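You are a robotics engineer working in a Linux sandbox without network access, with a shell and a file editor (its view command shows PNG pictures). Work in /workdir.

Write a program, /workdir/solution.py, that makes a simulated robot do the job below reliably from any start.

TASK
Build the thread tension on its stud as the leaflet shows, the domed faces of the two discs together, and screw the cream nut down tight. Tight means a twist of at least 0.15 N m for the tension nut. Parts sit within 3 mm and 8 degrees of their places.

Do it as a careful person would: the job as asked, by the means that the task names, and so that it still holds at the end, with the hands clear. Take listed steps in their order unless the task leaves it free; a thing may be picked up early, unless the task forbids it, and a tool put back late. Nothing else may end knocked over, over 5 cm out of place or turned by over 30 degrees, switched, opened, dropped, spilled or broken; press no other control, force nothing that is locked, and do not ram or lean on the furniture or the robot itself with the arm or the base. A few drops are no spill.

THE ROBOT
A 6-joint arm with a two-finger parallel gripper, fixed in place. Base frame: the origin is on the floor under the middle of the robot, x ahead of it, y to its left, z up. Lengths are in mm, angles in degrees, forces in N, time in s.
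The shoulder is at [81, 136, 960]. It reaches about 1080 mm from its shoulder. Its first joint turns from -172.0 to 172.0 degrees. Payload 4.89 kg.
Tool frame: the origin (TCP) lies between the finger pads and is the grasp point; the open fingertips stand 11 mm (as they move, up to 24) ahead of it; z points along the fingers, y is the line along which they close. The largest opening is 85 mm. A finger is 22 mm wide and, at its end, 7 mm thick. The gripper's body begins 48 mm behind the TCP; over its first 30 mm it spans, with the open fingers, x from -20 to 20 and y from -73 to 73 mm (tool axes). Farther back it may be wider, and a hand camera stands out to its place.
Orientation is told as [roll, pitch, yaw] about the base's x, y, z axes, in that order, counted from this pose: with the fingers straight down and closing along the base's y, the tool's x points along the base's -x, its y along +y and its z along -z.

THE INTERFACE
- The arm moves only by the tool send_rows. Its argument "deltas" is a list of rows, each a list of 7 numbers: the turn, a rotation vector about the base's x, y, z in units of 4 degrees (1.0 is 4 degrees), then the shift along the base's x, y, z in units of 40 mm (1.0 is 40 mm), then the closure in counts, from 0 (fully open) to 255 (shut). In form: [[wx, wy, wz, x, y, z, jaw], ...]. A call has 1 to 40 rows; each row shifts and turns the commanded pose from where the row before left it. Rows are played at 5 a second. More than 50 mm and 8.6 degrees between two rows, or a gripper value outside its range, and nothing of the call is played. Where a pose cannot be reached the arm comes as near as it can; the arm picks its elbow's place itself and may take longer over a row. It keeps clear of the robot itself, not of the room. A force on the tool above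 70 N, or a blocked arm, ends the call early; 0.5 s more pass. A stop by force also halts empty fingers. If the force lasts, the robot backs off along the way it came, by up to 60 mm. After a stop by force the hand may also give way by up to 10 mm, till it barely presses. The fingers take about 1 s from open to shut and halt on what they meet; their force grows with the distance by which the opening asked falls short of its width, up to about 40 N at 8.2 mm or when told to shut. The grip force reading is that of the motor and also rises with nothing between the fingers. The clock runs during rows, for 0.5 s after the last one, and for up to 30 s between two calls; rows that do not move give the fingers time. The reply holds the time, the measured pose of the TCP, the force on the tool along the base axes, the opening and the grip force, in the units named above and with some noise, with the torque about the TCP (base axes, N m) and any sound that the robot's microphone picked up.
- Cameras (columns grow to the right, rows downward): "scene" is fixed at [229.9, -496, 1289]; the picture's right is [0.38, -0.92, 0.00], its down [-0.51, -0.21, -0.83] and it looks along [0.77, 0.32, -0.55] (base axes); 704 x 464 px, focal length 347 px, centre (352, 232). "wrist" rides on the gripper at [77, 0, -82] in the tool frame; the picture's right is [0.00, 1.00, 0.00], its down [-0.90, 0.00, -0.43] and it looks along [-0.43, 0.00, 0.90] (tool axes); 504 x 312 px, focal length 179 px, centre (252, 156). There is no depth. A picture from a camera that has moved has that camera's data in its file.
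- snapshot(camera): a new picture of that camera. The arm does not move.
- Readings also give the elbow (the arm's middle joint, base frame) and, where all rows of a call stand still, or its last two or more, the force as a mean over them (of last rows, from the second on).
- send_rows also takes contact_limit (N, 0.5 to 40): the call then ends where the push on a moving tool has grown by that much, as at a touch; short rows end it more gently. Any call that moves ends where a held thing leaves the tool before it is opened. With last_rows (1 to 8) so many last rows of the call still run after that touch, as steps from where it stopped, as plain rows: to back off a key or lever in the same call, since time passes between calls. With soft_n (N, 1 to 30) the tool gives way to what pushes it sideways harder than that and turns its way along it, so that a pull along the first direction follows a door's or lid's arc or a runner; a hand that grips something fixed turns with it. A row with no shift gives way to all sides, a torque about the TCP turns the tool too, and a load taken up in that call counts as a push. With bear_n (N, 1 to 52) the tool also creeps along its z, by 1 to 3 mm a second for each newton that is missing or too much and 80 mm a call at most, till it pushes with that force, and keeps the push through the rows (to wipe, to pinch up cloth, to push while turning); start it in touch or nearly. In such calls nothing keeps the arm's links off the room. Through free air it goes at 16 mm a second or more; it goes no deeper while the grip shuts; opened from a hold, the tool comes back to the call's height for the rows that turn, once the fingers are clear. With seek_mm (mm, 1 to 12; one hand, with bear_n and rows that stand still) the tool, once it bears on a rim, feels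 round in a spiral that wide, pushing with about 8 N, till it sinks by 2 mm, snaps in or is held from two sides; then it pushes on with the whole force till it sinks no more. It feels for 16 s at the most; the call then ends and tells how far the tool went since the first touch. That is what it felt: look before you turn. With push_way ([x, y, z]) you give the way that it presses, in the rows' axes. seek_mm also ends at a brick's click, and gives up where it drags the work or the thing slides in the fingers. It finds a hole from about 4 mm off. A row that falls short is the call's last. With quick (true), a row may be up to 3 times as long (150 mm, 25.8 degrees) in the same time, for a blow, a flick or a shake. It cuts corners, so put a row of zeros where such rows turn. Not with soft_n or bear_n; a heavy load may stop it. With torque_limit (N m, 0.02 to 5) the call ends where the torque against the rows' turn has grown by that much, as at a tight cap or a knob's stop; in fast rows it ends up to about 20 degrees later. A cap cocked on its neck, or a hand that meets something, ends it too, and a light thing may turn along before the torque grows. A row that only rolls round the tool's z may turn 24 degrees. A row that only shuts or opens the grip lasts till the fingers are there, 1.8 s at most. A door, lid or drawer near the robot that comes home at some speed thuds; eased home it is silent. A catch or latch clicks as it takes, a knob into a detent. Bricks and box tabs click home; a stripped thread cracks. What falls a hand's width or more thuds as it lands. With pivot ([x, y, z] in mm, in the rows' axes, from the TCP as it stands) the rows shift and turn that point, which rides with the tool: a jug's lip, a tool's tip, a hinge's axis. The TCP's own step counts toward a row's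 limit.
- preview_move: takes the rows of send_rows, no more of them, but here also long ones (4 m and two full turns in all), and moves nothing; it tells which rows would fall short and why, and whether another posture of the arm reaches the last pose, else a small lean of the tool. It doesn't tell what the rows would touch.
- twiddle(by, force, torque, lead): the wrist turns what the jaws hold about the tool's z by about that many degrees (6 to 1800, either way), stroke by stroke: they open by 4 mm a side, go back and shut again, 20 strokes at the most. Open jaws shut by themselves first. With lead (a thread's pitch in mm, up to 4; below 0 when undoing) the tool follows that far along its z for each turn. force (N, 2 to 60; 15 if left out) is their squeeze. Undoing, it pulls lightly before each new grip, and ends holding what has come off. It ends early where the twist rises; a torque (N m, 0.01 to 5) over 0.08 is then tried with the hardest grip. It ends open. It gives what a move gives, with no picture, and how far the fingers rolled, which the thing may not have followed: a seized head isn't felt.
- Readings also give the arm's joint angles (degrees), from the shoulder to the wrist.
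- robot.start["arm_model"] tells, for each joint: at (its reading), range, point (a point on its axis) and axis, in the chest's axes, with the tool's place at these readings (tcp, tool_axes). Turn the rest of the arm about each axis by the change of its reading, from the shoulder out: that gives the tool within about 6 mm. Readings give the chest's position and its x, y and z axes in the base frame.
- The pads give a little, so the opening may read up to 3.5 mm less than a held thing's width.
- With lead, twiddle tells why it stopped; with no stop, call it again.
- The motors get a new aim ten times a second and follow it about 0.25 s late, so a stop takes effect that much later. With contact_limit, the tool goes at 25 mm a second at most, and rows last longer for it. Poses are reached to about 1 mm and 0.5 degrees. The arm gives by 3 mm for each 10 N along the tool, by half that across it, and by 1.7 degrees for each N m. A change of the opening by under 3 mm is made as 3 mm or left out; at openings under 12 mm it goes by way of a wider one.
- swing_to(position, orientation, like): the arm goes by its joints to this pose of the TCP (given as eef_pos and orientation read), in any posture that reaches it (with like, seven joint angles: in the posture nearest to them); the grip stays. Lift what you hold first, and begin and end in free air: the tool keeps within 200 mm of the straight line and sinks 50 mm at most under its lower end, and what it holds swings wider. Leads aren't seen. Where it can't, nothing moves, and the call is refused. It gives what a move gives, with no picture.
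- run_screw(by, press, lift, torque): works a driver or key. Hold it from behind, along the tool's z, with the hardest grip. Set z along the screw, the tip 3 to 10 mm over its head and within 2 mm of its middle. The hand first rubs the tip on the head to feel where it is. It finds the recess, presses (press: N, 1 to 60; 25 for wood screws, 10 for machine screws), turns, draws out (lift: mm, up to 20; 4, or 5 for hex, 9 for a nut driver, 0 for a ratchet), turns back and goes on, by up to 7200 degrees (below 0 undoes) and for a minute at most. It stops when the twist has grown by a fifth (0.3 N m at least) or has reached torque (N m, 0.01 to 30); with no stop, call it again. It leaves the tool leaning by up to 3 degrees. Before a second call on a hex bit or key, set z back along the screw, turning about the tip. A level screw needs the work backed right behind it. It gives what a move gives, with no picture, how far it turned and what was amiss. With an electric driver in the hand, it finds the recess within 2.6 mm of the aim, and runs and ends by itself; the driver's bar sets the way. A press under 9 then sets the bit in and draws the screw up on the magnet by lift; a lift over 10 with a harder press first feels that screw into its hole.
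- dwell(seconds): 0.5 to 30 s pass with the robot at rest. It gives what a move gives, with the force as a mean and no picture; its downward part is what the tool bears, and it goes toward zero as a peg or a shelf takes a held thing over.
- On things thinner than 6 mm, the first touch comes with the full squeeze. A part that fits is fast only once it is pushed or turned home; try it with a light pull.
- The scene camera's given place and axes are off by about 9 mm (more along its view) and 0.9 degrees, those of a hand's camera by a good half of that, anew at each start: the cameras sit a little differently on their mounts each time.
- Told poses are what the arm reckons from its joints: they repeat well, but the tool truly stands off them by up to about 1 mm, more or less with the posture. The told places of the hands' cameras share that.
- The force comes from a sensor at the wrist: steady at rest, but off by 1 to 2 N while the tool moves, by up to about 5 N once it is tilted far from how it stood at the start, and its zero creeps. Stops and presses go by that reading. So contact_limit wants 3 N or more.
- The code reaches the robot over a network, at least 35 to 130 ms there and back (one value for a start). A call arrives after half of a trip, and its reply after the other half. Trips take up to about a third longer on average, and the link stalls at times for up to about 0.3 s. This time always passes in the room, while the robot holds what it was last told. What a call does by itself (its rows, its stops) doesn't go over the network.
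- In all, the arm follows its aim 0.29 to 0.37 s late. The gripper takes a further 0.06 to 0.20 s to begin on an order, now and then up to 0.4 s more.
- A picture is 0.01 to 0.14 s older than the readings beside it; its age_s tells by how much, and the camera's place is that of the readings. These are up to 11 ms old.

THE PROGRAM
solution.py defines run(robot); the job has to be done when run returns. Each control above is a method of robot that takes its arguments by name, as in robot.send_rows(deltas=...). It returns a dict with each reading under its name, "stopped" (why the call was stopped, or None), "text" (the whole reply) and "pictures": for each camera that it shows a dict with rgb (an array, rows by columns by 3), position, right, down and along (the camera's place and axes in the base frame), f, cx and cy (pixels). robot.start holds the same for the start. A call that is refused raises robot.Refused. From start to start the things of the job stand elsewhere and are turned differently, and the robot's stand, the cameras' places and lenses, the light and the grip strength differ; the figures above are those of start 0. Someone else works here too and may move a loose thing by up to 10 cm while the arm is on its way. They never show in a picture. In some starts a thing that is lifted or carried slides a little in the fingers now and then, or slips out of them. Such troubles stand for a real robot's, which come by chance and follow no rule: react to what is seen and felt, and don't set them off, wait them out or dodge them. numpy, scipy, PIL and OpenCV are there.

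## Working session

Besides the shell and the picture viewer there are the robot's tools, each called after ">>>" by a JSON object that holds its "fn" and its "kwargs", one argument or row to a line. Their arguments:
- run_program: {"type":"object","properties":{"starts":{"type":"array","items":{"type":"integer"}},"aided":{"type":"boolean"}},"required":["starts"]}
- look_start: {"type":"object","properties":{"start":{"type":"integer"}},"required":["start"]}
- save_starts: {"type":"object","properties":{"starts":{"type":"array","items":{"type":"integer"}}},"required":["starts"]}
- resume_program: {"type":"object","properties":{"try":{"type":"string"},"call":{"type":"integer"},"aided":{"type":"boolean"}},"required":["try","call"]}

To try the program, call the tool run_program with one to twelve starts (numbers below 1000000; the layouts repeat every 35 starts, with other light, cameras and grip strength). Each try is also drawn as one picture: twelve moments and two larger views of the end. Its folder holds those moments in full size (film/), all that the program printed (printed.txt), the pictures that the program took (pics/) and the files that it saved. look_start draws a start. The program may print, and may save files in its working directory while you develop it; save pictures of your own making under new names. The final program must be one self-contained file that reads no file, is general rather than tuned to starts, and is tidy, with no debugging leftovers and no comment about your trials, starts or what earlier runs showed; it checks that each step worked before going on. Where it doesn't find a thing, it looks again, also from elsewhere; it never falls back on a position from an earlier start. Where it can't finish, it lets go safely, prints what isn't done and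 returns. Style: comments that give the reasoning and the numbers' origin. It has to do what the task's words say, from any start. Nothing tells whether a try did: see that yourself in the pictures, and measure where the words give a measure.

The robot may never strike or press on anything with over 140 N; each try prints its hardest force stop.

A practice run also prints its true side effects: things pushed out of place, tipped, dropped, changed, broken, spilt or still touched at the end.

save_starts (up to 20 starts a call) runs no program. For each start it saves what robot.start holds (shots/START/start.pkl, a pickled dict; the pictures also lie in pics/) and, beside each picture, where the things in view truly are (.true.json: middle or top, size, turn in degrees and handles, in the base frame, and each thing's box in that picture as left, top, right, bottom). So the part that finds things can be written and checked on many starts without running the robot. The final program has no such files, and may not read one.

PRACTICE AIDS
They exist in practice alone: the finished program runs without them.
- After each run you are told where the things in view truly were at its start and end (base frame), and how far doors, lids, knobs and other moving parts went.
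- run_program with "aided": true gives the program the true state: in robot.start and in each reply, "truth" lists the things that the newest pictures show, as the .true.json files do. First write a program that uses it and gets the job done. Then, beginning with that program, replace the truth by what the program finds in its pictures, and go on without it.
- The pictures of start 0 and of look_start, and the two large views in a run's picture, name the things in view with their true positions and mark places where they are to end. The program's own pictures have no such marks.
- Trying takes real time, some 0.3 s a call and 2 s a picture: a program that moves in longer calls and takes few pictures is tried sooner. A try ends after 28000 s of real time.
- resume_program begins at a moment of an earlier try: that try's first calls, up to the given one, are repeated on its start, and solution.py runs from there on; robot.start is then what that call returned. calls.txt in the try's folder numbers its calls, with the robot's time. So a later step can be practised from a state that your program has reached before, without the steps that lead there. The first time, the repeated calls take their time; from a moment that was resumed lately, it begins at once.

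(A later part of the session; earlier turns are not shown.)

>>> {"fn": "run_program", "kwargs": {
  "starts": [0,1,2,3,4,5,6,7,8,9,10,11],
  "aided": true
}}

```text
start 0: the program ran to its end; ended at 23 s after 15 calls; force stops 0; side effects: none; picture: runs/012_start0/film.png
truly, at the start (base frame, mm): check spring barrel middle [595.0, -369.0, 770.0], turned -172.0 degrees; felt washer middle [902.0, -480.0, 766.0], turned 173.0 degrees; tension disc middle [604.0, -428.0, 766.0], turned -172.0 degrees; tension disc middle [910.0, -421.0, 766.0], turned 173.0 degrees; release washer middle [651.0, -360.0, 766.0], turned -172.0 degrees; cone spring middle [854.0, -414.0, 772.0], turned 173.0 degrees; stop washer middle [659.0, -420.0, 766.0], turned -172.0 degrees; tension nut middle [847.0, -474.0, 770.0], turned 173.0 degrees
truly, at the end (base frame, mm): check spring barrel middle [595.0, -369.0, 770.0], turned -172.0 degrees; felt washer middle [902.0, -480.0, 766.0], turned 173.0 degrees; tension disc middle [604.0, -428.0, 766.0], turned -172.0 degrees; tension disc middle [910.0, -421.0, 766.0], turned 173.0 degrees; release washer middle [651.0, -360.0, 766.0], turned -172.0 degrees; cone spring middle [854.0, -414.0, 772.0], turned 173.0 degrees; stop washer middle [659.0, -420.0, 766.0], turned -172.0 degrees; tension nut middle [847.0, -474.0, 770.0], turned 173.0 degrees; peg board middle [878.0, -447.0, 754.0], turned 173.0 degrees; peg board middle [627.0, -394.0, 754.0], turned -172.0 degrees; leaflet middle [751.0, -680.0, 873.0], turned 177.0 degrees; thumb nut middle [1051.0, -448.0, 770.0], turned 180.0 degrees; ram middle [1077.0, -538.0, 794.0], turned -180.0 degrees; return spring middle [1107.0, -448.0, 789.0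], turned 180.0 degrees; edge fence middle [1100.0, -623.0, 753.0], turned 180.0 degrees; pivot pin middle [1135.0, -538.0, 769.0], turned 180.0 degrees
[array([ 627., -394.]), array([ 878., -447.])] {'name': 'leaflet', 'centre': [751.0, -680.0, 873.0], 'size': [420.0, 193.0, 265.0], 'yaw': 177.0, 'tilt': 0, 'foot_top_z': [740.0, 1005.0]}
 >  12.1 [751.7, -440.7, 930.0] [-0.1, 0.0, -92.6] F [0.0, 0.4, -0.1] w 85.1 0.1  
 >  15.8 [762.0, -470.2, 879.9] [0.1, 0.3, -1.6] F [0.1, -0.1, 0.1] w 85.1 0.1  
 >  20.4 [762.0, -470.5, 879.7] [0.3, 29.9, 118.9] F [-1.3, 0.0, 0.0] w 39.7 0.0  
 >  22.9 [762.0, -470.5, 879.7] [0.3, 29.9, 118.9] F [-1.1, 0.1, 0.3] w 0.0 32.2

start 1: the program ran to its end; ended at 23 s after 15 calls; force stops 0; side effects: none; picture: runs/012_start1/film.png
truly, at the start (base frame, mm): check spring barrel middle [555.0, -395.0, 770.0], turned 170.0 degrees; felt washer middle [890.0, -477.0, 766.0], turned 162.0 degrees; tension disc middle [545.0, -454.0, 766.0], turned 170.0 degrees; tension disc middle [909.0, -420.0, 766.0], turned 162.0 degrees; release washer middle [610.0, -405.0, 766.0], turned 170.0 degrees; cone spring middle [856.0, -403.0, 772.0], turned 162.0 degrees; stop washer middle [600.0, -464.0, 766.0], turned 170.0 degrees; tension nut middle [837.0, -460.0, 770.0], turned 162.0 degrees; blue plug middle [235.0, -549.0, 747.0], turned 180.0 degrees; yellow plug middle [285.0, -557.0, 748.0], turned -180.0 degrees; yellow lead middle [340.0, -424.0, 743.0]
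truly, at the end (base frame, mm): check spring barrel middle [555.0, -395.0, 770.0], turned 170.0 degrees; felt washer middle [890.0, -477.0, 766.0], turned 162.0 degrees; tension disc middle [545.0, -454.0, 766.0], turned 170.0 degrees; tension disc middle [909.0, -420.0, 766.0], turned 162.0 degrees; release washer middle [610.0, -405.0, 766.0], turned 170.0 degrees; cone spring middle [856.0, -403.0, 772.0], turned 162.0 degrees; stop washer middle [600.0, -464.0, 766.0], turned 170.0 degrees; tension nut middle [837.0, -460.0, 770.0], turned 162.0 degrees; peg board middle [873.0, -440.0, 754.0], turned 162.0 degrees; leaflet middle [772.0, -665.0, 873.0], turned -178.0 degrees; peg board middle [578.0, -430.0, 754.0], turned 170.0 degrees; thumb nut middle [1051.0, -448.0, 770.0], turned 180.0 degrees; ram middle [1077.0, -538.0, 794.0], turned -180.0 degrees; return spring middle [1107.0, -448.0, 789.0], turned 180.0 degrees; pivot pin middle [1135.0, -538.0, 769.0], turned 180.0 degrees; peg board middle [1135.0, -448.0, 754.0], turned -180.0 degrees
[array([ 578., -430.]), array([ 873., -440.])] {'name': 'leaflet', 'centre': [772.0, -665.0, 873.0], 'size': [420.0, 193.0, 265.0], 'yaw': -178.0, 'tilt': 0, 'foot_top_z': [740.0, 1005.0]}
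 >  12.4 [726.4, -455.6, 930.3] [0.1, -0.2, -88.1] F [0.3, 0.2, 0.1] w 85.3 0.0  
 >  15.9 [765.0, -455.8, 880.0] [0.2, 0.1, -3.3] F [-0.3, -0.4, -0.6] w 85.3 0.0  
 >  20.5 [765.1, -455.5, 880.1] [-0.4, 30.0, 117.0] F [-0.2, -2.1, -0.7] w 39.2 0.2  
 >  23.2 [765.1, -455.5, 880.0] [-0.4, 30.0, 117.0] F [-0.2, -1.7, -0.7] w 0.0 29.6

start 2: the program ran to its end; ended at 23 s after 15 calls; force stops 0; side effects: none; picture: runs/012_start2/film.png
truly, at the start (base frame, mm): check spring barrel middle [330.0, 565.0, 770.0], turned -88.0 degrees; felt washer middle [349.0, 854.0, 766.0], turned -123.0 degrees; tension disc middle [390.0, 567.0, 766.0], turned -88.0 degrees; tension disc middle [299.0, 886.0, 766.0], turned -123.0 degrees; release washer middle [328.0, 621.0, 766.0], turned -88.0 degrees; cone spring middle [269.0, 839.0, 772.0], turned -123.0 degrees; tension nut middle [319.0, 807.0, 770.0], turned -123.0 degrees
truly, at the end (base frame, mm): check spring barrel middle [330.0, 565.0, 770.0], turned -88.0 degrees; felt washer middle [349.0, 854.0, 766.0], turned -123.0 degrees; tension disc middle [390.0, 567.0, 766.0], turned -88.0 degrees; tension disc middle [299.0, 886.0, 766.0], turned -123.0 degrees; release washer middle [328.0, 621.0, 766.0], turned -88.0 degrees; cone spring middle [269.0, 839.0, 772.0], turned -123.0 degrees; stop washer middle [388.0, 623.0, 766.0], turned -88.0 degrees; tension nut middle [319.0, 807.0, 770.0], turned -123.0 degrees; peg board middle [309.0, 847.0, 754.0], turned -123.0 degrees; peg board middle [359.0, 594.0, 754.0], turned -88.0 degrees; leaflet middle [587.0, 741.0, 873.0], turned -92.0 degrees; thumb nut middle [348.0, 1051.0, 770.0], turned -90.0 degrees; return spring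 middle [348.0, 1107.0, 789.0], turned -90.0 degrees; yellow plug middle [457.0, 395.0, 748.0], turned -90.0 degrees; edge fence middle [523.0, 1100.0, 753.0], turned -90.0 degrees; peg board middle [348.0, 1135.0, 754.0], turned -90.0 degrees
[array([359., 594.]), array([309., 847.])] {'name': 'leaflet', 'centre': [587.0, 741.0, 873.0], 'size': [420.0, 193.0, 265.0], 'yaw': -92.0, 'tilt': 0, 'foot_top_z': [740.0, 1005.0]}
 >  12.1 [353.9, 719.7, 930.4] [-0.3, -0.2, -2.1] F [0.3, 0.0, 0.2] w 85.3 0.1  
 >  16.1 [377.5, 748.3, 879.9] [0.1, 0.3, 99.2] F [-0.1, -0.7, 0.7] w 85.3 0.0  
 >  20.8 [377.7, 748.2, 880.1] [0.4, 29.6, -140.1] F [-0.1, -1.9, -0.1] w 40.0 0.0  
 >  23.4 [377.7, 748.2, 880.1] [0.4, 29.6, -140.1] F [-0.3, -1.9, 0.1] w 0.0 27.3

start 3: the program ran to its end; ended at 23 s after 15 calls; force stops 0; side effects: none; picture: runs/012_start3/film.png
truly, at the start (base frame, mm): check spring barrel middle [509.0, -411.0, 770.0], turned -152.0 degrees; felt washer middle [948.0, -448.0, 766.0], turned -154.0 degrees; tension disc middle [537.0, -463.0, 766.0], turned -152.0 degrees; tension disc middle [922.0, -394.0, 766.0], turned -154.0 degrees; release washer middle [558.0, -384.0, 766.0], turned -152.0 degrees; cone spring middle [872.0, -419.0, 772.0], turned -154.0 degrees; stop washer middle [587.0, -437.0, 766.0], turned -152.0 degrees; tension nut middle [898.0, -473.0, 770.0], turned -154.0 degrees; peg board middle [548.0, -424.0, 754.0], turned -152.0 degrees
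truly, at the end (base frame, mm): check spring barrel middle [509.0, -411.0, 770.0], turned -152.0 degrees; felt washer middle [948.0, -448.0, 766.0], turned -154.0 degrees; tension disc middle [537.0, -463.0, 766.0], turned -152.0 degrees; tension disc middle [922.0, -394.0, 766.0], turned -154.0 degrees; release washer middle [558.0, -384.0, 766.0], turned -152.0 degrees; cone spring middle [872.0, -419.0, 772.0], turned -154.0 degrees; stop washer middle [587.0, -437.0, 766.0], turned -152.0 degrees; tension nut middle [898.0, -473.0, 770.0], turned -154.0 degrees; peg board middle [548.0, -424.0, 754.0], turned -152.0 degrees; leaflet middle [643.0, -694.0, 873.0], turned -180.0 degrees; yellow plug middle [395.0, -557.0, 748.0], turned 180.0 degrees; peg board middle [910.0, -433.0, 754.0], turned -154.0 degrees; yellow lead middle [340.0, -424.0, 743.0]; thumb nut middle [1051.0, -448.0, 770.0], turned 180.0 degrees; ram middle [1077.0, -538.0, 794.0], turned -180.0 degrees
[array([ 548., -424.]), array([ 910., -433.])] {'name': 'leaflet', 'centre': [643.0, -694.0, 873.0], 'size': [420.0, 193.0, 265.0], 'yaw': -180.0, 'tilt': 0, 'foot_top_z': [740.0, 1005.0]}
 >  12.0 [729.3, -448.8, 930.7] [-0.2, -0.1, -89.9] F [0.3, -0.1, -0.1] w 85.3 0.1  
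 >  15.6 [642.9, -483.7, 879.9] [0.2, 0.1, -3.0] F [0.5, 0.0, 0.0] w 85.3 0.0  
 >  20.1 [643.0, -483.9, 880.6] [0.0, 30.2, 117.3] F [0.9, -0.2, -0.7] w 39.7 0.0  
 >  22.7 [643.0, -483.9, 880.6] [0.0, 30.2, 117.3] F [0.7, -0.1, -0.6] w 0.0 26.5

start 4: the program ran to its end; ended at 23 s after 15 calls; force stops 0; side effects: none; picture: runs/012_start4/film.png
truly, at the start (base frame, mm): check spring barrel middle [477.0, -453.0, 770.0], turned -155.0 degrees; felt washer middle [801.0, -489.0, 766.0], turned 168.0 degrees; tension disc middle [502.0, -507.0, 766.0], turned -155.0 degrees; tension disc middle [813.0, -430.0, 766.0], turned 168.0 degrees; release washer middle [528.0, -429.0, 766.0], turned -155.0 degrees; stop washer middle [553.0, -484.0, 766.0], turned -155.0 degrees; tension nut middle [746.0, -477.0, 770.0], turned 168.0 degrees; yellow lead middle [290.0, -474.0, 743.0]; peg board middle [515.0, -468.0, 754.0], turned -155.0 degrees
truly, at the end (base frame, mm): check spring barrel middle [477.0, -453.0, 770.0], turned -155.0 degrees; felt washer middle [801.0, -489.0, 766.0], turned 168.0 degrees; tension disc middle [502.0, -507.0, 766.0], turned -155.0 degrees; tension disc middle [813.0, -430.0, 766.0], turned 168.0 degrees; release washer middle [528.0, -429.0, 766.0], turned -155.0 degrees; cone spring middle [759.0, -418.0, 772.0], turned 168.0 degrees; tension nut middle [746.0, -477.0, 770.0], turned 168.0 degrees; peg board middle [515.0, -468.0, 754.0], turned -155.0 degrees; leaflet middle [629.0, -734.0, 873.0], turned -177.0 degrees; peg board middle [780.0, -454.0, 754.0], turned 168.0 degrees; yellow plug middle [345.0, -607.0, 748.0], turned 180.0 degrees; yellow lead middle [290.0, -474.0, 743.0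]; thumb nut middle [1001.0, -498.0, 770.0], turned 180.0 degrees; yellow plug middle [235.0, -607.0, 748.0], turned -180.0 degrees; ram middle [1027.0, -588.0, 794.0], turned -180.0 degrees; return spring middle [1057.0, -498.0, 789.0], turned 180.0 degrees
[array([ 515., -468.]), array([ 780., -454.])] {'name': 'leaflet', 'centre': [629.0, -734.0, 873.0], 'size': [420.0, 193.0, 265.0], 'yaw': -177.0, 'tilt': 0, 'foot_top_z': [740.0, 1005.0]}
 >  11.4 [648.8, -481.4, 930.7] [0.0, 0.3, -86.7] F [-0.2, 0.3, 0.3] w 85.1 0.0  
 >  14.9 [617.8, -523.8, 879.3] [0.3, 0.0, -9.0] F [0.2, -0.6, 0.3] w 85.1 0.0  
 >  19.5 [617.4, -524.2, 879.2] [-0.1, 29.7, 111.3] F [-0.3, 0.3, 1.6] w 39.6 0.0  
 >  22.4 [617.4, -524.2, 879.1] [-0.1, 29.7, 111.3] F [-0.7, 0.4, 1.6] w 0.0 27.8

start 5: the program ran to its end; ended at 24 s after 15 calls; force stops 0; side effects: none; picture: runs/012_start5/film.png
truly, at the start (base frame, mm): check spring barrel middle [320.0, 528.0, 770.0], turned -116.0 degrees; tension disc middle [374.0, 502.0, 766.0], turned -116.0 degrees; stop washer middle [399.0, 552.0, 766.0], turned -116.0 degrees; tension nut middle [340.0, 765.0, 770.0], turned -71.0 degrees; blue plug middle [448.0, 185.0, 747.0], turned -90.0 degrees; yellow plug middle [457.0, 235.0, 748.0], turned -90.0 degrees; yellow plug middle [457.0, 345.0, 748.0], turned -90.0 degrees; yellow lead middle [324.0, 290.0, 743.0]
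truly, at the end (base frame, mm): check spring barrel middle [320.0, 528.0, 770.0], turned -116.0 degrees; felt washer middle [322.0, 818.0, 766.0], turned -71.0 degrees; tension disc middle [374.0, 502.0, 766.0], turned -116.0 degrees; tension disc middle [265.0, 799.0, 766.0], turned -71.0 degrees; cone spring middle [283.0, 746.0, 772.0], turned -71.0 degrees; stop washer middle [399.0, 552.0, 766.0], turned -116.0 degrees; tension nut middle [340.0, 765.0, 770.0], turned -71.0 degrees; peg board middle [303.0, 782.0, 754.0], turned -71.0 degrees; peg board middle [360.0, 540.0, 754.0], turned -116.0 degrees; leaflet middle [574.0, 661.0, 873.0], turned -93.0 degrees; thumb nut middle [348.0, 1001.0, 770.0], turned -90.0 degrees; yellow plug middle [457.0, 345.0, 748.0], turned -90.0 degrees; return spring middle [348.0, 1057.0, 789.0], turned -90.0 degrees; yellow lead middle [324.0, 290.0, 743.0]; edge fence middle [523.0, 1050.0, 753.0], turned -90.0 degrees; peg board middle [348.0, 1085.0, 754.0], turned -90.0 degrees
[array([360., 540.]), array([303., 782.])] {'name': 'leaflet', 'centre': [574.0, 661.0, 873.0], 'size': [420.0, 193.0, 265.0], 'yaw': -93.0, 'tilt': 0, 'foot_top_z': [740.0, 1005.0]}
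 >  13.1 [351.5, 660.0, 930.7] [0.1, -0.1, -3.0] F [0.2, 0.3, -0.7] w 85.1 0.2  
 >  17.0 [364.6, 672.0, 880.2] [0.0, -0.1, 94.5] F [-0.3, 0.4, 0.0] w 85.1 0.2  
 >  21.6 [364.2, 671.3, 880.1] [-0.1, 30.2, -145.0] F [0.2, 0.7, -1.2] w 40.0 0.1  
 >  24.4 [364.2, 671.3, 880.1] [-0.1, 30.2, -145.0] F [0.5, 0.9, -1.1] w 0.0 27.3

start 6: the program ran to its end; ended at 24 s after 15 calls; force stops 0; side effects: none; picture: runs/012_start6/film.png
truly, at the start (base frame, mm): check spring barrel middle [381.0, 496.0, 770.0], turned -86.0 degrees; tension disc middle [441.0, 501.0, 766.0], turned -86.0 degrees; tension disc middle [361.0, 933.0, 766.0], turned -109.0 degrees; cone spring middle [343.0, 880.0, 772.0], turned -109.0 degrees
truly, at the end (base frame, mm): felt washer middle [417.0, 914.0, 766.0], turned -109.0 degrees; tension disc middle [441.0, 501.0, 766.0], turned -86.0 degrees; tension disc middle [361.0, 933.0, 766.0], turned -109.0 degrees; cone spring middle [343.0, 880.0, 772.0], turned -109.0 degrees; stop washer middle [437.0, 557.0, 766.0], turned -86.0 degrees; tension nut middle [400.0, 861.0, 770.0], turned -109.0 degrees; peg board middle [409.0, 527.0, 754.0], turned -86.0 degrees; leaflet middle [631.0, 661.0, 873.0], turned -93.0 degrees; peg board middle [380.0, 897.0, 754.0], turned -109.0 degrees; yellow plug middle [507.0, 395.0, 748.0], turned -90.0 degrees; yellow lead middle [374.0, 340.0, 743.0]; thumb nut middle [398.0, 1051.0, 770.0], turned -90.0 degrees; yellow plug middle [507.0, 285.0, 748.0], turned -90.0 degrees
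[array([409., 527.]), array([380., 897.])] {'name': 'leaflet', 'centre': [631.0, 661.0, 873.0], 'size': [420.0, 193.0, 265.0], 'yaw': -93.0, 'tilt': 0, 'foot_top_z': [740.0, 1005.0]}
 >  12.3 [414.6, 710.9, 929.6] [0.0, 0.1, -3.1] F [0.3, -0.1, 0.0] w 85.2 0.1  
 >  16.3 [420.8, 672.0, 880.6] [0.2, -0.1, 95.0] F [0.2, 0.2, 0.5] w 85.2 0.2  
 >  20.9 [420.8, 671.9, 880.6] [-0.2, 29.6, -144.9] F [-0.8, 0.5, 0.4] w 40.0 0.1  
 >  23.6 [420.8, 671.9, 880.6] [-0.2, 29.6, -144.9] F [-0.7, 0.5, 0.4] w 0.0 18.6

start 7: the program ran to its end; ended at 23 s after 15 calls; force stops 0; side effects: none; picture: runs/012_start7/film.png
truly, at the start (base frame, mm): check spring barrel middle [557.0, -467.0, 770.0], turned -172.0 degrees; felt washer middle [881.0, -453.0, 766.0], turned -161.0 degrees; tension disc middle [565.0, -527.0, 766.0], turned -172.0 degrees; tension disc middle [862.0, -396.0, 766.0], turned -161.0 degrees; release washer middle [612.0, -460.0, 766.0], turned -172.0 degrees; stop washer middle [620.0, -519.0, 766.0], turned -172.0 degrees; tension nut middle [828.0, -471.0, 770.0], turned -161.0 degrees; yellow plug middle [395.0, -557.0, 748.0], turned 180.0 degrees; yellow lead middle [340.0, -424.0, 743.0]; peg board middle [589.0, -493.0, 754.0], turned -172.0 degrees; yellow plug middle [285.0, -557.0, 748.0], turned -180.0 degrees
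truly, at the end (base frame, mm): check spring barrel middle [557.0, -467.0, 770.0], turned -172.0 degrees; felt washer middle [881.0, -453.0, 766.0], turned -161.0 degrees; tension disc middle [565.0, -527.0, 766.0], turned -172.0 degrees; tension disc middle [862.0, -396.0, 766.0], turned -161.0 degrees; release washer middle [612.0, -460.0, 766.0], turned -172.0 degrees; cone spring middle [809.0, -414.0, 772.0], turned -161.0 degrees; stop washer middle [620.0, -519.0, 766.0], turned -172.0 degrees; tension nut middle [828.0, -471.0, 770.0], turned -161.0 degrees; peg board middle [845.0, -433.0, 754.0], turned -161.0 degrees; leaflet middle [785.0, -674.0, 873.0], turned -180.0 degrees; peg board middle [589.0, -493.0, 754.0], turned -172.0 degrees; thumb nut middle [1051.0, -448.0, 770.0], turned 180.0 degrees; ram middle [1077.0, -538.0, 794.0], turned -180.0 degrees; return spring middle [1107.0, -448.0, 789.0], turned 180.0 degrees; pivot pin middle [1135.0, -538.0, 769.0], turned 180.0 degrees; peg board middle [1135.0, -448.0, 754.0], turned -180.0 degrees
[array([ 589., -493.]), array([ 845., -433.])] {'name': 'leaflet', 'centre': [785.0, -674.0, 873.0], 'size': [420.0, 193.0, 265.0], 'yaw': -180.0, 'tilt': 0, 'foot_top_z': [740.0, 1005.0]}
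 >  12.0 [716.5, -483.3, 929.7] [-0.2, 0.3, -90.1] F [-0.5, -0.4, 0.7] w 85.1 0.0  
 >  15.8 [785.1, -463.5, 880.4] [0.2, 0.1, -5.0] F [0.0, -0.9, 0.3] w 85.1 0.1  
 >  20.6 [784.6, -463.7, 880.6] [-0.1, 29.6, 115.0] F [0.8, -2.5, 0.1] w 39.7 0.1  
 >  23.4 [784.7, -463.7, 880.6] [-0.1, 29.6, 115.0] F [0.7, -2.7, 0.1] w 0.0 22.8

start 8: the program ran to its end; ended at 25 s after 15 calls; force stops 0; side effects: none; picture: runs/012_start8/film.png
truly, at the start (base frame, mm): check spring barrel middle [248.0, 580.0, 770.0], turned -93.0 degrees; felt washer middle [366.0, 867.0, 766.0], turned -111.0 degrees; tension disc middle [308.0, 578.0, 766.0], turned -93.0 degrees; tension disc middle [310.0, 888.0, 766.0], turned -111.0 degrees; release washer middle [250.0, 636.0, 766.0], turned -93.0 degrees; cone spring middle [290.0, 836.0, 772.0], turned -111.0 degrees; stop washer middle [310.0, 634.0, 766.0], turned -93.0 degrees; tension nut middle [346.0, 815.0, 770.0], turned -111.0 degrees; yellow plug middle [457.0, 235.0, 748.0], turned -90.0 degrees; yellow lead middle [324.0, 290.0, 743.0]; blue plug middle [449.0, 185.0, 747.0], turned -90.0 degrees; yellow plug middle [457.0, 345.0, 748.0], turned -90.0 degrees
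truly, at the end (base frame, mm): felt washer middle [366.0, 867.0, 766.0], turned -111.0 degrees; tension disc middle [310.0, 888.0, 766.0], turned -111.0 degrees; release washer middle [250.0, 636.0, 766.0], turned -93.0 degrees; cone spring middle [290.0, 836.0, 772.0], turned -111.0 degrees; tension nut middle [346.0, 815.0, 770.0], turned -111.0 degrees; peg board middle [279.0, 607.0, 754.0], turned -93.0 degrees; leaflet middle [560.0, 678.0, 873.0], turned -92.0 degrees; peg board middle [328.0, 851.0, 754.0], turned -111.0 degrees; thumb nut middle [348.0, 1001.0, 770.0], turned -90.0 degrees; ram middle [438.0, 1027.0, 794.0], turned -90.0 degrees; yellow plug middle [457.0, 345.0, 748.0], turned -90.0 degrees; return spring middle [348.0, 1057.0, 789.0], turned -90.0 degrees; yellow lead middle [324.0, 290.0, 743.0]; peg board middle [348.0, 1085.0, 754.0], turned -90.0 degrees; pivot pin middle [438.0, 1085.0, 769.0], turned -90.0 degrees; edge fence middle [523.0, 1050.0, 753.0], turned -90.0 degrees
[array([279., 607.]), array([328., 851.])] {'name': 'leaflet', 'centre': [560.0, 678.0, 873.0], 'size': [420.0, 193.0, 265.0], 'yaw': -92.0, 'tilt': 0, 'foot_top_z': [740.0, 1005.0]}
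 >  13.4 [323.5, 727.9, 931.0] [0.0, 0.3, -1.8] F [0.2, 0.7, 0.8] w 85.2 0.1  
 >  17.4 [349.8, 685.1, 880.1] [0.3, 0.0, 101.0] F [1.3, 0.3, 0.2] w 85.2 0.0  
 >  22.0 [349.3, 685.0, 880.4] [-0.1, 30.0, -138.3] F [0.9, -0.8, -1.0] w 40.1 0.0  
 >  24.6 [349.3, 685.0, 880.4] [-0.1, 30.0, -138.3] F [1.2, -0.6, -1.1] w 0.0 18.3

start 9: the program ran to its end; ended at 24 s after 15 calls; force stops 0; side effects: none; picture: runs/012_start9/film.png
truly, at the start (base frame, mm): check spring barrel middle [537.0, -307.0, 770.0], turned 169.0 degrees; tension disc middle [525.0, -365.0, 766.0], turned 169.0 degrees; tension nut middle [859.0, -431.0, 770.0], turned -178.0 degrees; blue plug middle [235.0, -499.0, 747.0], turned 180.0 degrees; yellow plug middle [285.0, -507.0, 748.0], turned -180.0 degrees; yellow lead middle [340.0, -374.0, 743.0]; yellow plug middle [395.0, -507.0, 748.0], turned 180.0 degrees
truly, at the end (base frame, mm): check spring barrel middle [537.0, -307.0, 770.0], turned 169.0 degrees; felt washer middle [914.0, -428.0, 766.0], turned -178.0 degrees; tension disc middle [912.0, -368.0, 766.0], turned -178.0 degrees; cone spring middle [856.0, -371.0, 772.0], turned -178.0 degrees; tension nut middle [859.0, -431.0, 770.0], turned -178.0 degrees; leaflet middle [720.0, -622.0, 873.0], turned -179.0 degrees; peg board middle [885.0, -400.0, 754.0], turned -178.0 degrees; peg board middle [559.0, -341.0, 754.0], turned 169.0 degrees; thumb nut middle [1051.0, -398.0, 770.0], turned 180.0 degrees; yellow plug middle [395.0, -507.0, 748.0], turned 180.0 degrees; ram middle [1077.0, -488.0, 794.0], turned -180.0 degrees; return spring middle [1107.0, -398.0, 789.0], turned 180.0 degrees; yellow lead middle [340.0, -374.0, 743.0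]; edge fence middle [1100.0, -573.0, 753.0], turned 180.0 degrees; peg board middle [1135.0, -398.0, 754.0], turned -180.0 degrees; pin rack middle [1135.0, -488.0, 758.0], turned -180.0 degrees
[array([ 559., -341.]), array([ 885., -400.])] {'name': 'leaflet', 'centre': [720.0, -622.0, 873.0], 'size': [420.0, 193.0, 265.0], 'yaw': -179.0, 'tilt': 0, 'foot_top_z': [740.0, 1005.0]}
 >  12.6 [722.4, -390.8, 930.3] [0.1, 0.0, -88.9] F [0.3, -0.3, 0.1] w 85.2 0.1  
 >  16.5 [716.1, -412.6, 880.2] [-0.1, 0.0, -0.4] F [-0.2, -0.8, -0.6] w 85.2 0.2  
 >  21.2 [716.8, -412.4, 880.3] [0.1, 30.0, 119.8] F [1.2, -1.5, -1.0] w 40.0 0.1  
 >  23.9 [716.9, -412.4, 880.3] [0.1, 30.0, 119.8] F [1.1, -1.4, -1.1] w 0.0 29.3

start 10: the program ran to its end; ended at 23 s after 15 calls; force stops 0; side effects: none; picture: runs/012_start10/film.png
truly, at the start (base frame, mm): check spring barrel middle [533.0, -389.0, 770.0], turned -160.0 degrees; felt washer middle [877.0, -457.0, 766.0], turned 175.0 degrees; tension disc middle [554.0, -445.0, 766.0], turned -160.0 degrees; tension disc middle [882.0, -398.0, 766.0], turned 175.0 degrees; release washer middle [586.0, -370.0, 766.0], turned -160.0 degrees; cone spring middle [826.0, -393.0, 772.0], turned 175.0 degrees; tension nut middle [822.0, -453.0, 770.0], turned 175.0 degrees; yellow plug middle [345.0, -557.0, 748.0], turned 180.0 degrees; yellow lead middle [290.0, -424.0, 743.0]; yellow plug middle [235.0, -557.0, 748.0], turned -180.0 degrees; blue plug middle [185.0, -549.0, 747.0], turned 180.0 degrees; peg board middle [570.0, -407.0, 754.0], turned -160.0 degrees; leaflet middle [636.0, -652.0, 873.0], turned 179.0 degrees
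truly, at the end (base frame, mm): check spring barrel middle [533.0, -389.0, 770.0], turned -160.0 degrees; felt washer middle [877.0, -457.0, 766.0], turned 175.0 degrees; tension disc middle [554.0, -445.0, 766.0], turned -160.0 degrees; tension disc middle [882.0, -398.0, 766.0], turned 175.0 degrees; release washer middle [586.0, -370.0, 766.0], turned -160.0 degrees; cone spring middle [826.0, -393.0, 772.0], turned 175.0 degrees; stop washer middle [606.0, -426.0, 766.0], turned -160.0 degrees; tension nut middle [822.0, -453.0, 770.0], turned 175.0 degrees; peg board middle [570.0, -407.0, 754.0], turned -160.0 degrees; leaflet middle [636.0, -652.0, 873.0], turned 179.0 degrees; peg board middle [852.0, -425.0, 754.0], turned 175.0 degrees; yellow plug middle [345.0, -557.0, 748.0], turned 180.0 degrees; yellow lead middle [290.0, -424.0, 743.0]; thumb nut middle [1001.0, -448.0, 770.0], turned 180.0 degrees; ram middle [1027.0, -538.0, 794.0], turned -180.0 degrees; return spring middle [1057.0, -448.0, 789.0], turned 180.0 degrees
[array([ 570., -407.]), array([ 852., -425.])] {'name': 'leaflet', 'centre': [636.0, -652.0, 873.0], 'size': [420.0, 193.0, 265.0], 'yaw': 179.0, 'tilt': 0, 'foot_top_z': [740.0, 1005.0]}
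 >  11.9 [710.6, -436.5, 929.6] [-0.1, 0.2, -90.9] F [0.1, -0.4, 0.7] w 85.3 0.1  
 >  15.7 [639.7, -442.2, 881.3] [0.3, 0.1, -2.9] F [0.2, -0.6, 0.3] w 85.3 0.1  
 >  20.3 [639.5, -442.5, 879.2] [0.1, 29.9, 117.8] F [0.5, -1.5, 0.0] w 40.0 0.1  
 >  22.9 [639.5, -442.5, 879.1] [0.1, 29.9, 117.8] F [0.8, -0.8, 0.2] w 0.0 26.6

start 11: the program ran to its end; ended at 23 s after 15 calls; force stops 0; side effects: none; picture: runs/012_start11/film.png
truly, at the start (base frame, mm): check spring barrel middle [294.0, 549.0, 770.0], turned -122.0 degrees; felt washer middle [401.0, 837.0, 766.0], turned -86.0 degrees; tension disc middle [345.0, 518.0, 766.0], turned -122.0 degrees; tension disc middle [341.0, 833.0, 766.0], turned -86.0 degrees; release washer middle [323.0, 597.0, 766.0], turned -122.0 degrees; cone spring middle [345.0, 777.0, 772.0], turned -86.0 degrees; stop washer middle [374.0, 565.0, 766.0], turned -122.0 degrees; tension nut middle [405.0, 781.0, 770.0], turned -86.0 degrees; yellow plug middle [457.0, 345.0, 748.0], turned -90.0 degrees; yellow lead middle [324.0, 290.0, 743.0]; yellow plug middle [457.0, 235.0, 748.0], turned -90.0 degrees; leaflet middle [559.0, 585.0, 873.0], turned -87.0 degrees; blue plug middle [449.0, 185.0, 747.0], turned -90.0 degrees; peg board middle [334.0, 557.0, 754.0], turned -122.0 degrees
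truly, at the end (base frame, mm): check spring barrel middle [294.0, 549.0, 770.0], turned -122.0 degrees; felt washer middle [401.0, 837.0, 766.0], turned -86.0 degrees; tension disc middle [345.0, 518.0, 766.0], turned -122.0 degrees; tension disc middle [341.0, 833.0, 766.0], turned -86.0 degrees; release washer middle [323.0, 597.0, 766.0], turned -122.0 degrees; cone spring middle [345.0, 777.0, 772.0], turned -86.0 degrees; stop washer middle [374.0, 565.0, 766.0], turned -122.0 degrees; tension nut middle [405.0, 781.0, 770.0], turned -86.0 degrees; peg board middle [334.0, 557.0, 754.0], turned -122.0 degrees; leaflet middle [559.0, 585.0, 873.0], turned -87.0 degrees; peg board middle [373.0, 807.0, 754.0], turned -86.0 degrees; yellow plug middle [457.0, 345.0, 748.0], turned -90.0 degrees; yellow lead middle [324.0, 290.0, 743.0]; yellow plug middle [457.0, 235.0, 748.0], turned -90.0 degrees; blue plug middle [449.0, 185.0, 747.0], turned -90.0 degrees; thumb nut middle [348.0, 1001.0, 770.0], turned -90.0 degrees
[array([334., 557.]), array([373., 807.])] {'name': 'leaflet', 'centre': [559.0, 585.0, 873.0], 'size': [420.0, 193.0, 265.0], 'yaw': -87.0, 'tilt': 0, 'foot_top_z': [740.0, 1005.0]}
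 >  12.2 [373.8, 683.3, 930.3] [-0.2, 0.2, 3.2] F [-0.6, -0.2, 0.3] w 85.2 0.0  
 >  16.1 [349.5, 573.9, 880.1] [0.2, -0.1, 96.6] F [-0.9, -0.4, -0.1] w 85.2 0.0  
 >  20.7 [350.0, 574.0, 880.4] [0.1, 30.1, -143.0] F [-0.8, -1.4, 0.9] w 39.1 0.0  
 >  23.3 [350.0, 574.0, 880.4] [0.1, 30.1, -143.0] F [-0.8, -1.3, 1.3] w 0.0 24.4
```

```bash
cd /workdir && ls && ls dev runs && cat dev/lib1.py && cat solution.py | tail -60 && cat dev/cam0.py dev/mont.py dev/crop.py; nproc; free -g
```

```text
dev
pics
runs
shots
solution.py
start0
dev:
cam0.py
crop.py
lib0.py
lib1.py
m1.png
m2.png
mont.py
ov.py
ov0.png
ov1.png
ov2.png
ov3.png
t1.py
t2.py

runs:
002_start1
004_start0
005_start0
006_start0
007_start0
008_start0
009_start0
010_start0
011_start0
012_start0
012_start1
012_start10
012_start11
012_start2
012_start3
012_start4
012_start5
012_start6
012_start7
012_start8
012_start9
import numpy as np, pickle, time
from scipy.spatial.transform import Rotation as Rot
R0=np.diag([-1.,1,-1])
def rmat(rpy): return Rot.from_euler('xyz',rpy,degrees=True).as_matrix()@R0
class Arm:
    def __init__(s,robot):
        s.r=robot; s.last=robot.start; s.jaw=0; s.n=0; s.quiet=False
    @property
    def p(s): return np.array(s.last['eef_pos'],float)
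    @property
    def R(s): return rmat(s.last['orientation'])
    def show(s,tag=''):
        l=s.last
        print(' >',tag,l['time'],l['eef_pos'],l['orientation'],'F',l['force'],'w',l['gripper_width'],l['grip_force'],(l['stopped'] or '')[:60],l.get('sound',''))
    def send(s,rows,**k):
        s.last=s.r.send_rows(deltas=[[float(v) for v in r] for r in rows],**k)
        return s.last
    def go(s,p=None,rpy=None,jaw=None,step=40,still=2,**k):
        if jaw is not None: s.jaw=jaw
        d=np.zeros(3) if p is None else np.array(p,float)-s.p
        w=np.zeros(3) if rpy is None else np.degrees(Rot.from_matrix(rmat(rpy)@s.R.T).as_rotvec())
        n=int(max(1,np.ceil(np.linalg.norm(d)/step),np.ceil(np.linalg.norm(w)/8)))
        rows=[[*(w/n/4),*(d/n/40),s.jaw]]*n+[[0]*6+[s.jaw]]*still
        for i in range(0,len(rows),40):
            s.send(rows[i:i+40],**k)
            if s.last['stopped']: break
        return s.last
    def fine(s,p,rpy,tol=0.4):
        for i in range(5):
            if np.linalg.norm((s.p-p)[:2])<tol and abs(s.p[2]-p[2])<1: break
            s.go(p,rpy if i==0 else None,still=1)
        s.show('fine %d'%i)
    def snap(s,name,cam='wrist'):
        r=s.r.snapshot(camera=cam); r['arm']={k:v for k,v in s.last.items() if k!='pictures'}
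        pickle.dump(r,open(f'{name}.pkl','wb'))
        return r
def counts(w): return float(np.interp(w,[0,24.8,38.7,52,85],[255,180,140,100,0]))
def truth(r,name):
    return [(t['centre'],t.get('tilt')) for t in r['truth'] if t['name']==name]
S=np.array([719.6,-488.1,825.7])
def peg(c,yaw,u,v):
    y=np.radians(yaw); return np.array([c[0]+u*np.cos(y)-v*np.sin(y),c[1]+u*np.sin(y)+v*np.cos(y)])
A=((627.25,-394.25),-171.6); B=((878.25,-447.25),172.8)
parts=[('check spring barrel',peg(*A,28,-30),22,12,772),('felt washer',peg(*B,-28,30),28,4,766),('tension disc',peg(*A,28,30),28,4,766),('tension disc',peg(*B,-28,-30),28,4,766),
  ('release washer',peg(*A,-28,-30),21,4,766),('cone spring',peg(*B,28,-30),20,16,767),('stop washer',peg(*A,-28,30),18,4,766),('tension nut',peg(*B,28,30),25,12,771)]
def pick(a,i,ori,G,jaw=255):
    name,xy,dia,h,zg=parts[i]; R=rmat(ori)
    P=np.r_[xy,zg]-R@G
    a.go([a.p[0],a.p[1],max(880,a.p[2])],jaw=counts(dia+14),still=0)
    a.go([P[0],P[1],880],ori,still=0)
    a.go(P+[0,0,25],ori,still=0)
    a.go(P,ori,step=10,contact_limit=5); a.fine(P,ori)
    a.go(jaw=jaw,still=5); a.show('grip'); g=R.T@(np.r_[xy,zg]-a.p)
    a.go(P+[0,0,15],step=3,contact_limit=15); a.show('lift')
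    a.go([P[0],P[1],880],ori,still=0)
    return g
def tr(a,name,tag='x'):
    r=a.snap(tag); return [(t['centre'],t['yaw'],t['tilt']) for t in r['truth'] if t['name']==name and abs(t['centre'][0]-720)<40]
        return s.last
    def fine(s,p,rpy,tol=0.4):
        for i in range(5):
            if np.linalg.norm((s.p-p)[:2])<tol and abs(s.p[2]-p[2])<1: break
            s.go(p,rpy if i==0 else None,still=1)
        s.show('fine %d'%i)
    def snap(s,name,cam='wrist'):
        r=s.r.snapshot(camera=cam); r['arm']={k:v for k,v in s.last.items() if k!='pictures'}
        pickle.dump(r,open(f'{name}.pkl','wb'))
        return r
def counts(w): return float(np.interp(w,[0,24.8,38.7,52,85],[255,180,140,100,0]))
def truth(r,name):
    return [(t['centre'],t.get('tilt')) for t in r['truth'] if t['name']==name]
S=np.array([719.6,-488.1,825.7])
def peg(c,yaw,u,v):
    y=np.radians(yaw); return np.array([c[0]+u*np.cos(y)-v*np.sin(y),c[1]+u*np.sin(y)+v*np.cos(y)])
A=((627.25,-394.25),-171.6); B=((878.25,-447.25),172.8)
parts=[('check spring barrel',peg(*A,28,-30),22,12,772),('felt washer',peg(*B,-28,30),28,4,766),('tension disc',peg(*A,28,30),28,4,766),('tension disc',peg(*B,-28,-30),28,4,766),
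  ('release washer',peg(*A,-28,-30),21,4,766),('cone spring',peg(*B,28,-30),20,16,767),('stop washer',peg(*A,-28,30),18,4,766),('tension nut',peg(*B,28,30),25,12,771)]
def pick(a,i,ori,G,jaw=255):
    name,xy,dia,h,zg=parts[i]; R=rmat(ori)
    P=np.r_[xy,zg]-R@G
    a.go([a.p[0],a.p[1],max(880,a.p[2])],jaw=counts(dia+14),still=0)
    a.go([P[0],P[1],880],ori,still=0)
    a.go(P+[0,0,25],ori,still=0)
    a.go(P,ori,step=10,contact_limit=5); a.fine(P,ori)
    a.go(jaw=jaw,still=5); a.show('grip'); g=R.T@(np.r_[xy,zg]-a.p)
    a.go(P+[0,0,15],step=3,contact_limit=15); a.show('lift')
    a.go([P[0],P[1],880],ori,still=0)
    return g
def tr(a,name,tag='x'):
    r=a.snap(tag); return [(t['centre'],t['yaw'],t['tilt']) for t in r['truth'] if t['name']==name and abs(t['centre'][0]-720)<40]
def run(robot):
    a=Arm(robot)
    T=[t for t in robot.start['truth']]
    def one(n): 
        c=[t['centre'] for t in T if t['name']==n]
        return np.array(c[0][:2]) if c else None
    pts=np.array([t['centre'][:2] for t in T if any(k in t['name'] for k in ('washer','tension','barrel','cone'))])
    c=(pts.max(0)+pts.min(0))/2
    az=np.degrees(np.arctan2(c[1],c[0]-60)); u=np.array([np.cos(np.radians(az)),np.sin(np.radians(az))])
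    a.go([a.p[0],a.p[1],1100],still=0)
    a0=np.degrees(np.arctan2(a.p[1],a.p[0]-60)); r0=np.hypot(a.p[0]-60,a.p[1])
    for k in np.linspace(0,1,4)[1:]:
        b=np.radians(a0+(az-a0)*k); r=r0+(520-r0)*k
        a.go([60+r*np.cos(b),r*np.sin(b),1100],[0,-15*k,az*k],still=0)
    a.go(still=2); r=a.snap('v0'); T+=r['truth']
    a.go(np.r_[c-u*40,1000],[0,0,az],still=3); r=a.snap('v1'); T+=r['truth']
    bs=[]
    for t in T:
        if t['name']=='peg board' and t['size'][0]==112 and not any(np.linalg.norm(np.array(t['centre'][:2])-b)<20 for b in bs): bs.append(np.array(t['centre'][:2]))
    L=[t for t in T if t['name']=='leaflet']; L=min(L,key=lambda t:np.linalg.norm(np.array(t['centre'][:2])-c))
    print(bs,L)
    w=np.radians(L['yaw']+90); w=np.array([np.cos(w),np.sin(w)]); wy=np.degrees(np.arctan2(w[1],w[0]))
    c=(bs[0]+bs[1])/2
    a.go(np.r_[c+w*20,930],[0,0,wy],still=3); a.snap('v2'); a.show()
    s=np.array(L['centre'][:2])-w*210
    a.go(np.r_[s,880],[0,0,az+30],still=3); a.snap('v3'); a.show()
    a.go(np.r_[s,880],[0,30,az+150],still=3,jaw=counts(40)); a.snap('v4'); a.show()
    a.go(jaw=255,still=5); a.show()
import numpy as np, pickle, cv2
from scipy.spatial.transform import Rotation as Rot
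def load(f):
    r=pickle.load(open(f,'rb')); return r['pictures']['wrist']
def pose(p,c):
    A=np.c_[p['right'],p['down'],p['along']]
    return np.array(p['position'])+A@c[:3], A@Rot.from_rotvec(np.radians(c[3:6])).as_matrix()
def proj(p,c,X):
    o,A=pose(p,c); Y=(np.asarray(X,float)-o)@A
    f=p['f']*(1+(c[6] if len(c)>6 else 0))
    xy=Y[...,:2]/Y[...,2:]
    if len(c)>7: xy=xy*(1+c[7]*(xy**2).sum(-1,keepdims=True))
    return xy*f+[p['cx']-.5,p['cy']-.5]
import sys,pickle
from PIL import Image
out=sys.argv[1]; sc=float(sys.argv[2]); cols=int(sys.argv[3]); fs=sys.argv[4:]
ims=[]
for f in fs:
    if f.endswith('.pkl'):
        r=pickle.load(open(f,'rb')); p=list(r['pictures'].values())[0] if 'pictures' in r else r
        im=Image.fromarray(p['rgb'])
    else: im=Image.open(f).convert('RGB')
    if im.size[0]==504: im=im.rotate(180)
    ims.append(im.resize((int(im.size[0]*sc),int(im.size[1]*sc)),Image.BICUBIC))
w=max(i.size[0] for i in ims);h=max(i.size[1] for i in ims)
W=Image.new('RGB',(w*cols,h*((len(ims)+cols-1)//cols)))
for i,im in enumerate(ims): W.paste(im,(w*(i%cols),h*(i//cols)))
W.save(out)
import sys,pickle,numpy as np
from PIL import Image
out=sys.argv[1]; sc=float(sys.argv[2]); cols=int(sys.argv[3]); box=eval(sys.argv[4]); fs=sys.argv[5:]
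ims=[]
for f in fs:
    if f.endswith('.pkl'):
        r=pickle.load(open(f,'rb')); p=list(r['pictures'].values())[0] if 'pictures' in r else r
        im=Image.fromarray(p['rgb'])
    else: im=Image.open(f).convert('RGB')
    im=im.crop(box)
    ims.append(im.resize((int(im.size[0]*sc),int(im.size[1]*sc)),Image.BICUBIC))
w=max(i.size[0] for i in ims);h=max(i.size[1] for i in ims)
W=Image.new('RGB',(w*cols,h*((len(ims)+cols-1)//cols)))
for i,im in enumerate(ims): W.paste(im,(w*(i%cols),h*(i//cols)))
W.save(out)
2
               total        used        free      shared  buff/cache   available
Mem:               3           0           3           0           0           3
Swap:              0           0           0
```

View /workdir/start0/pics/000_scene.png

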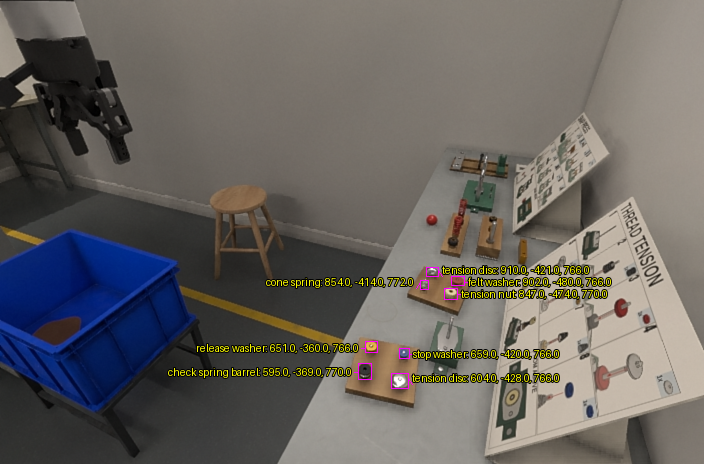

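```bash
cd /workdir && python3 dev/mont.py dev/m1.png 1 3 runs/012_start{0,3,6,8}/v{0,1,2}.pkl && python3 dev/mont.py dev/m2.png 0.55 5 $(for i in $(seq 0 34); do echo shots/$i/pics/*scene.png; done)
```

```text
(no output)
```

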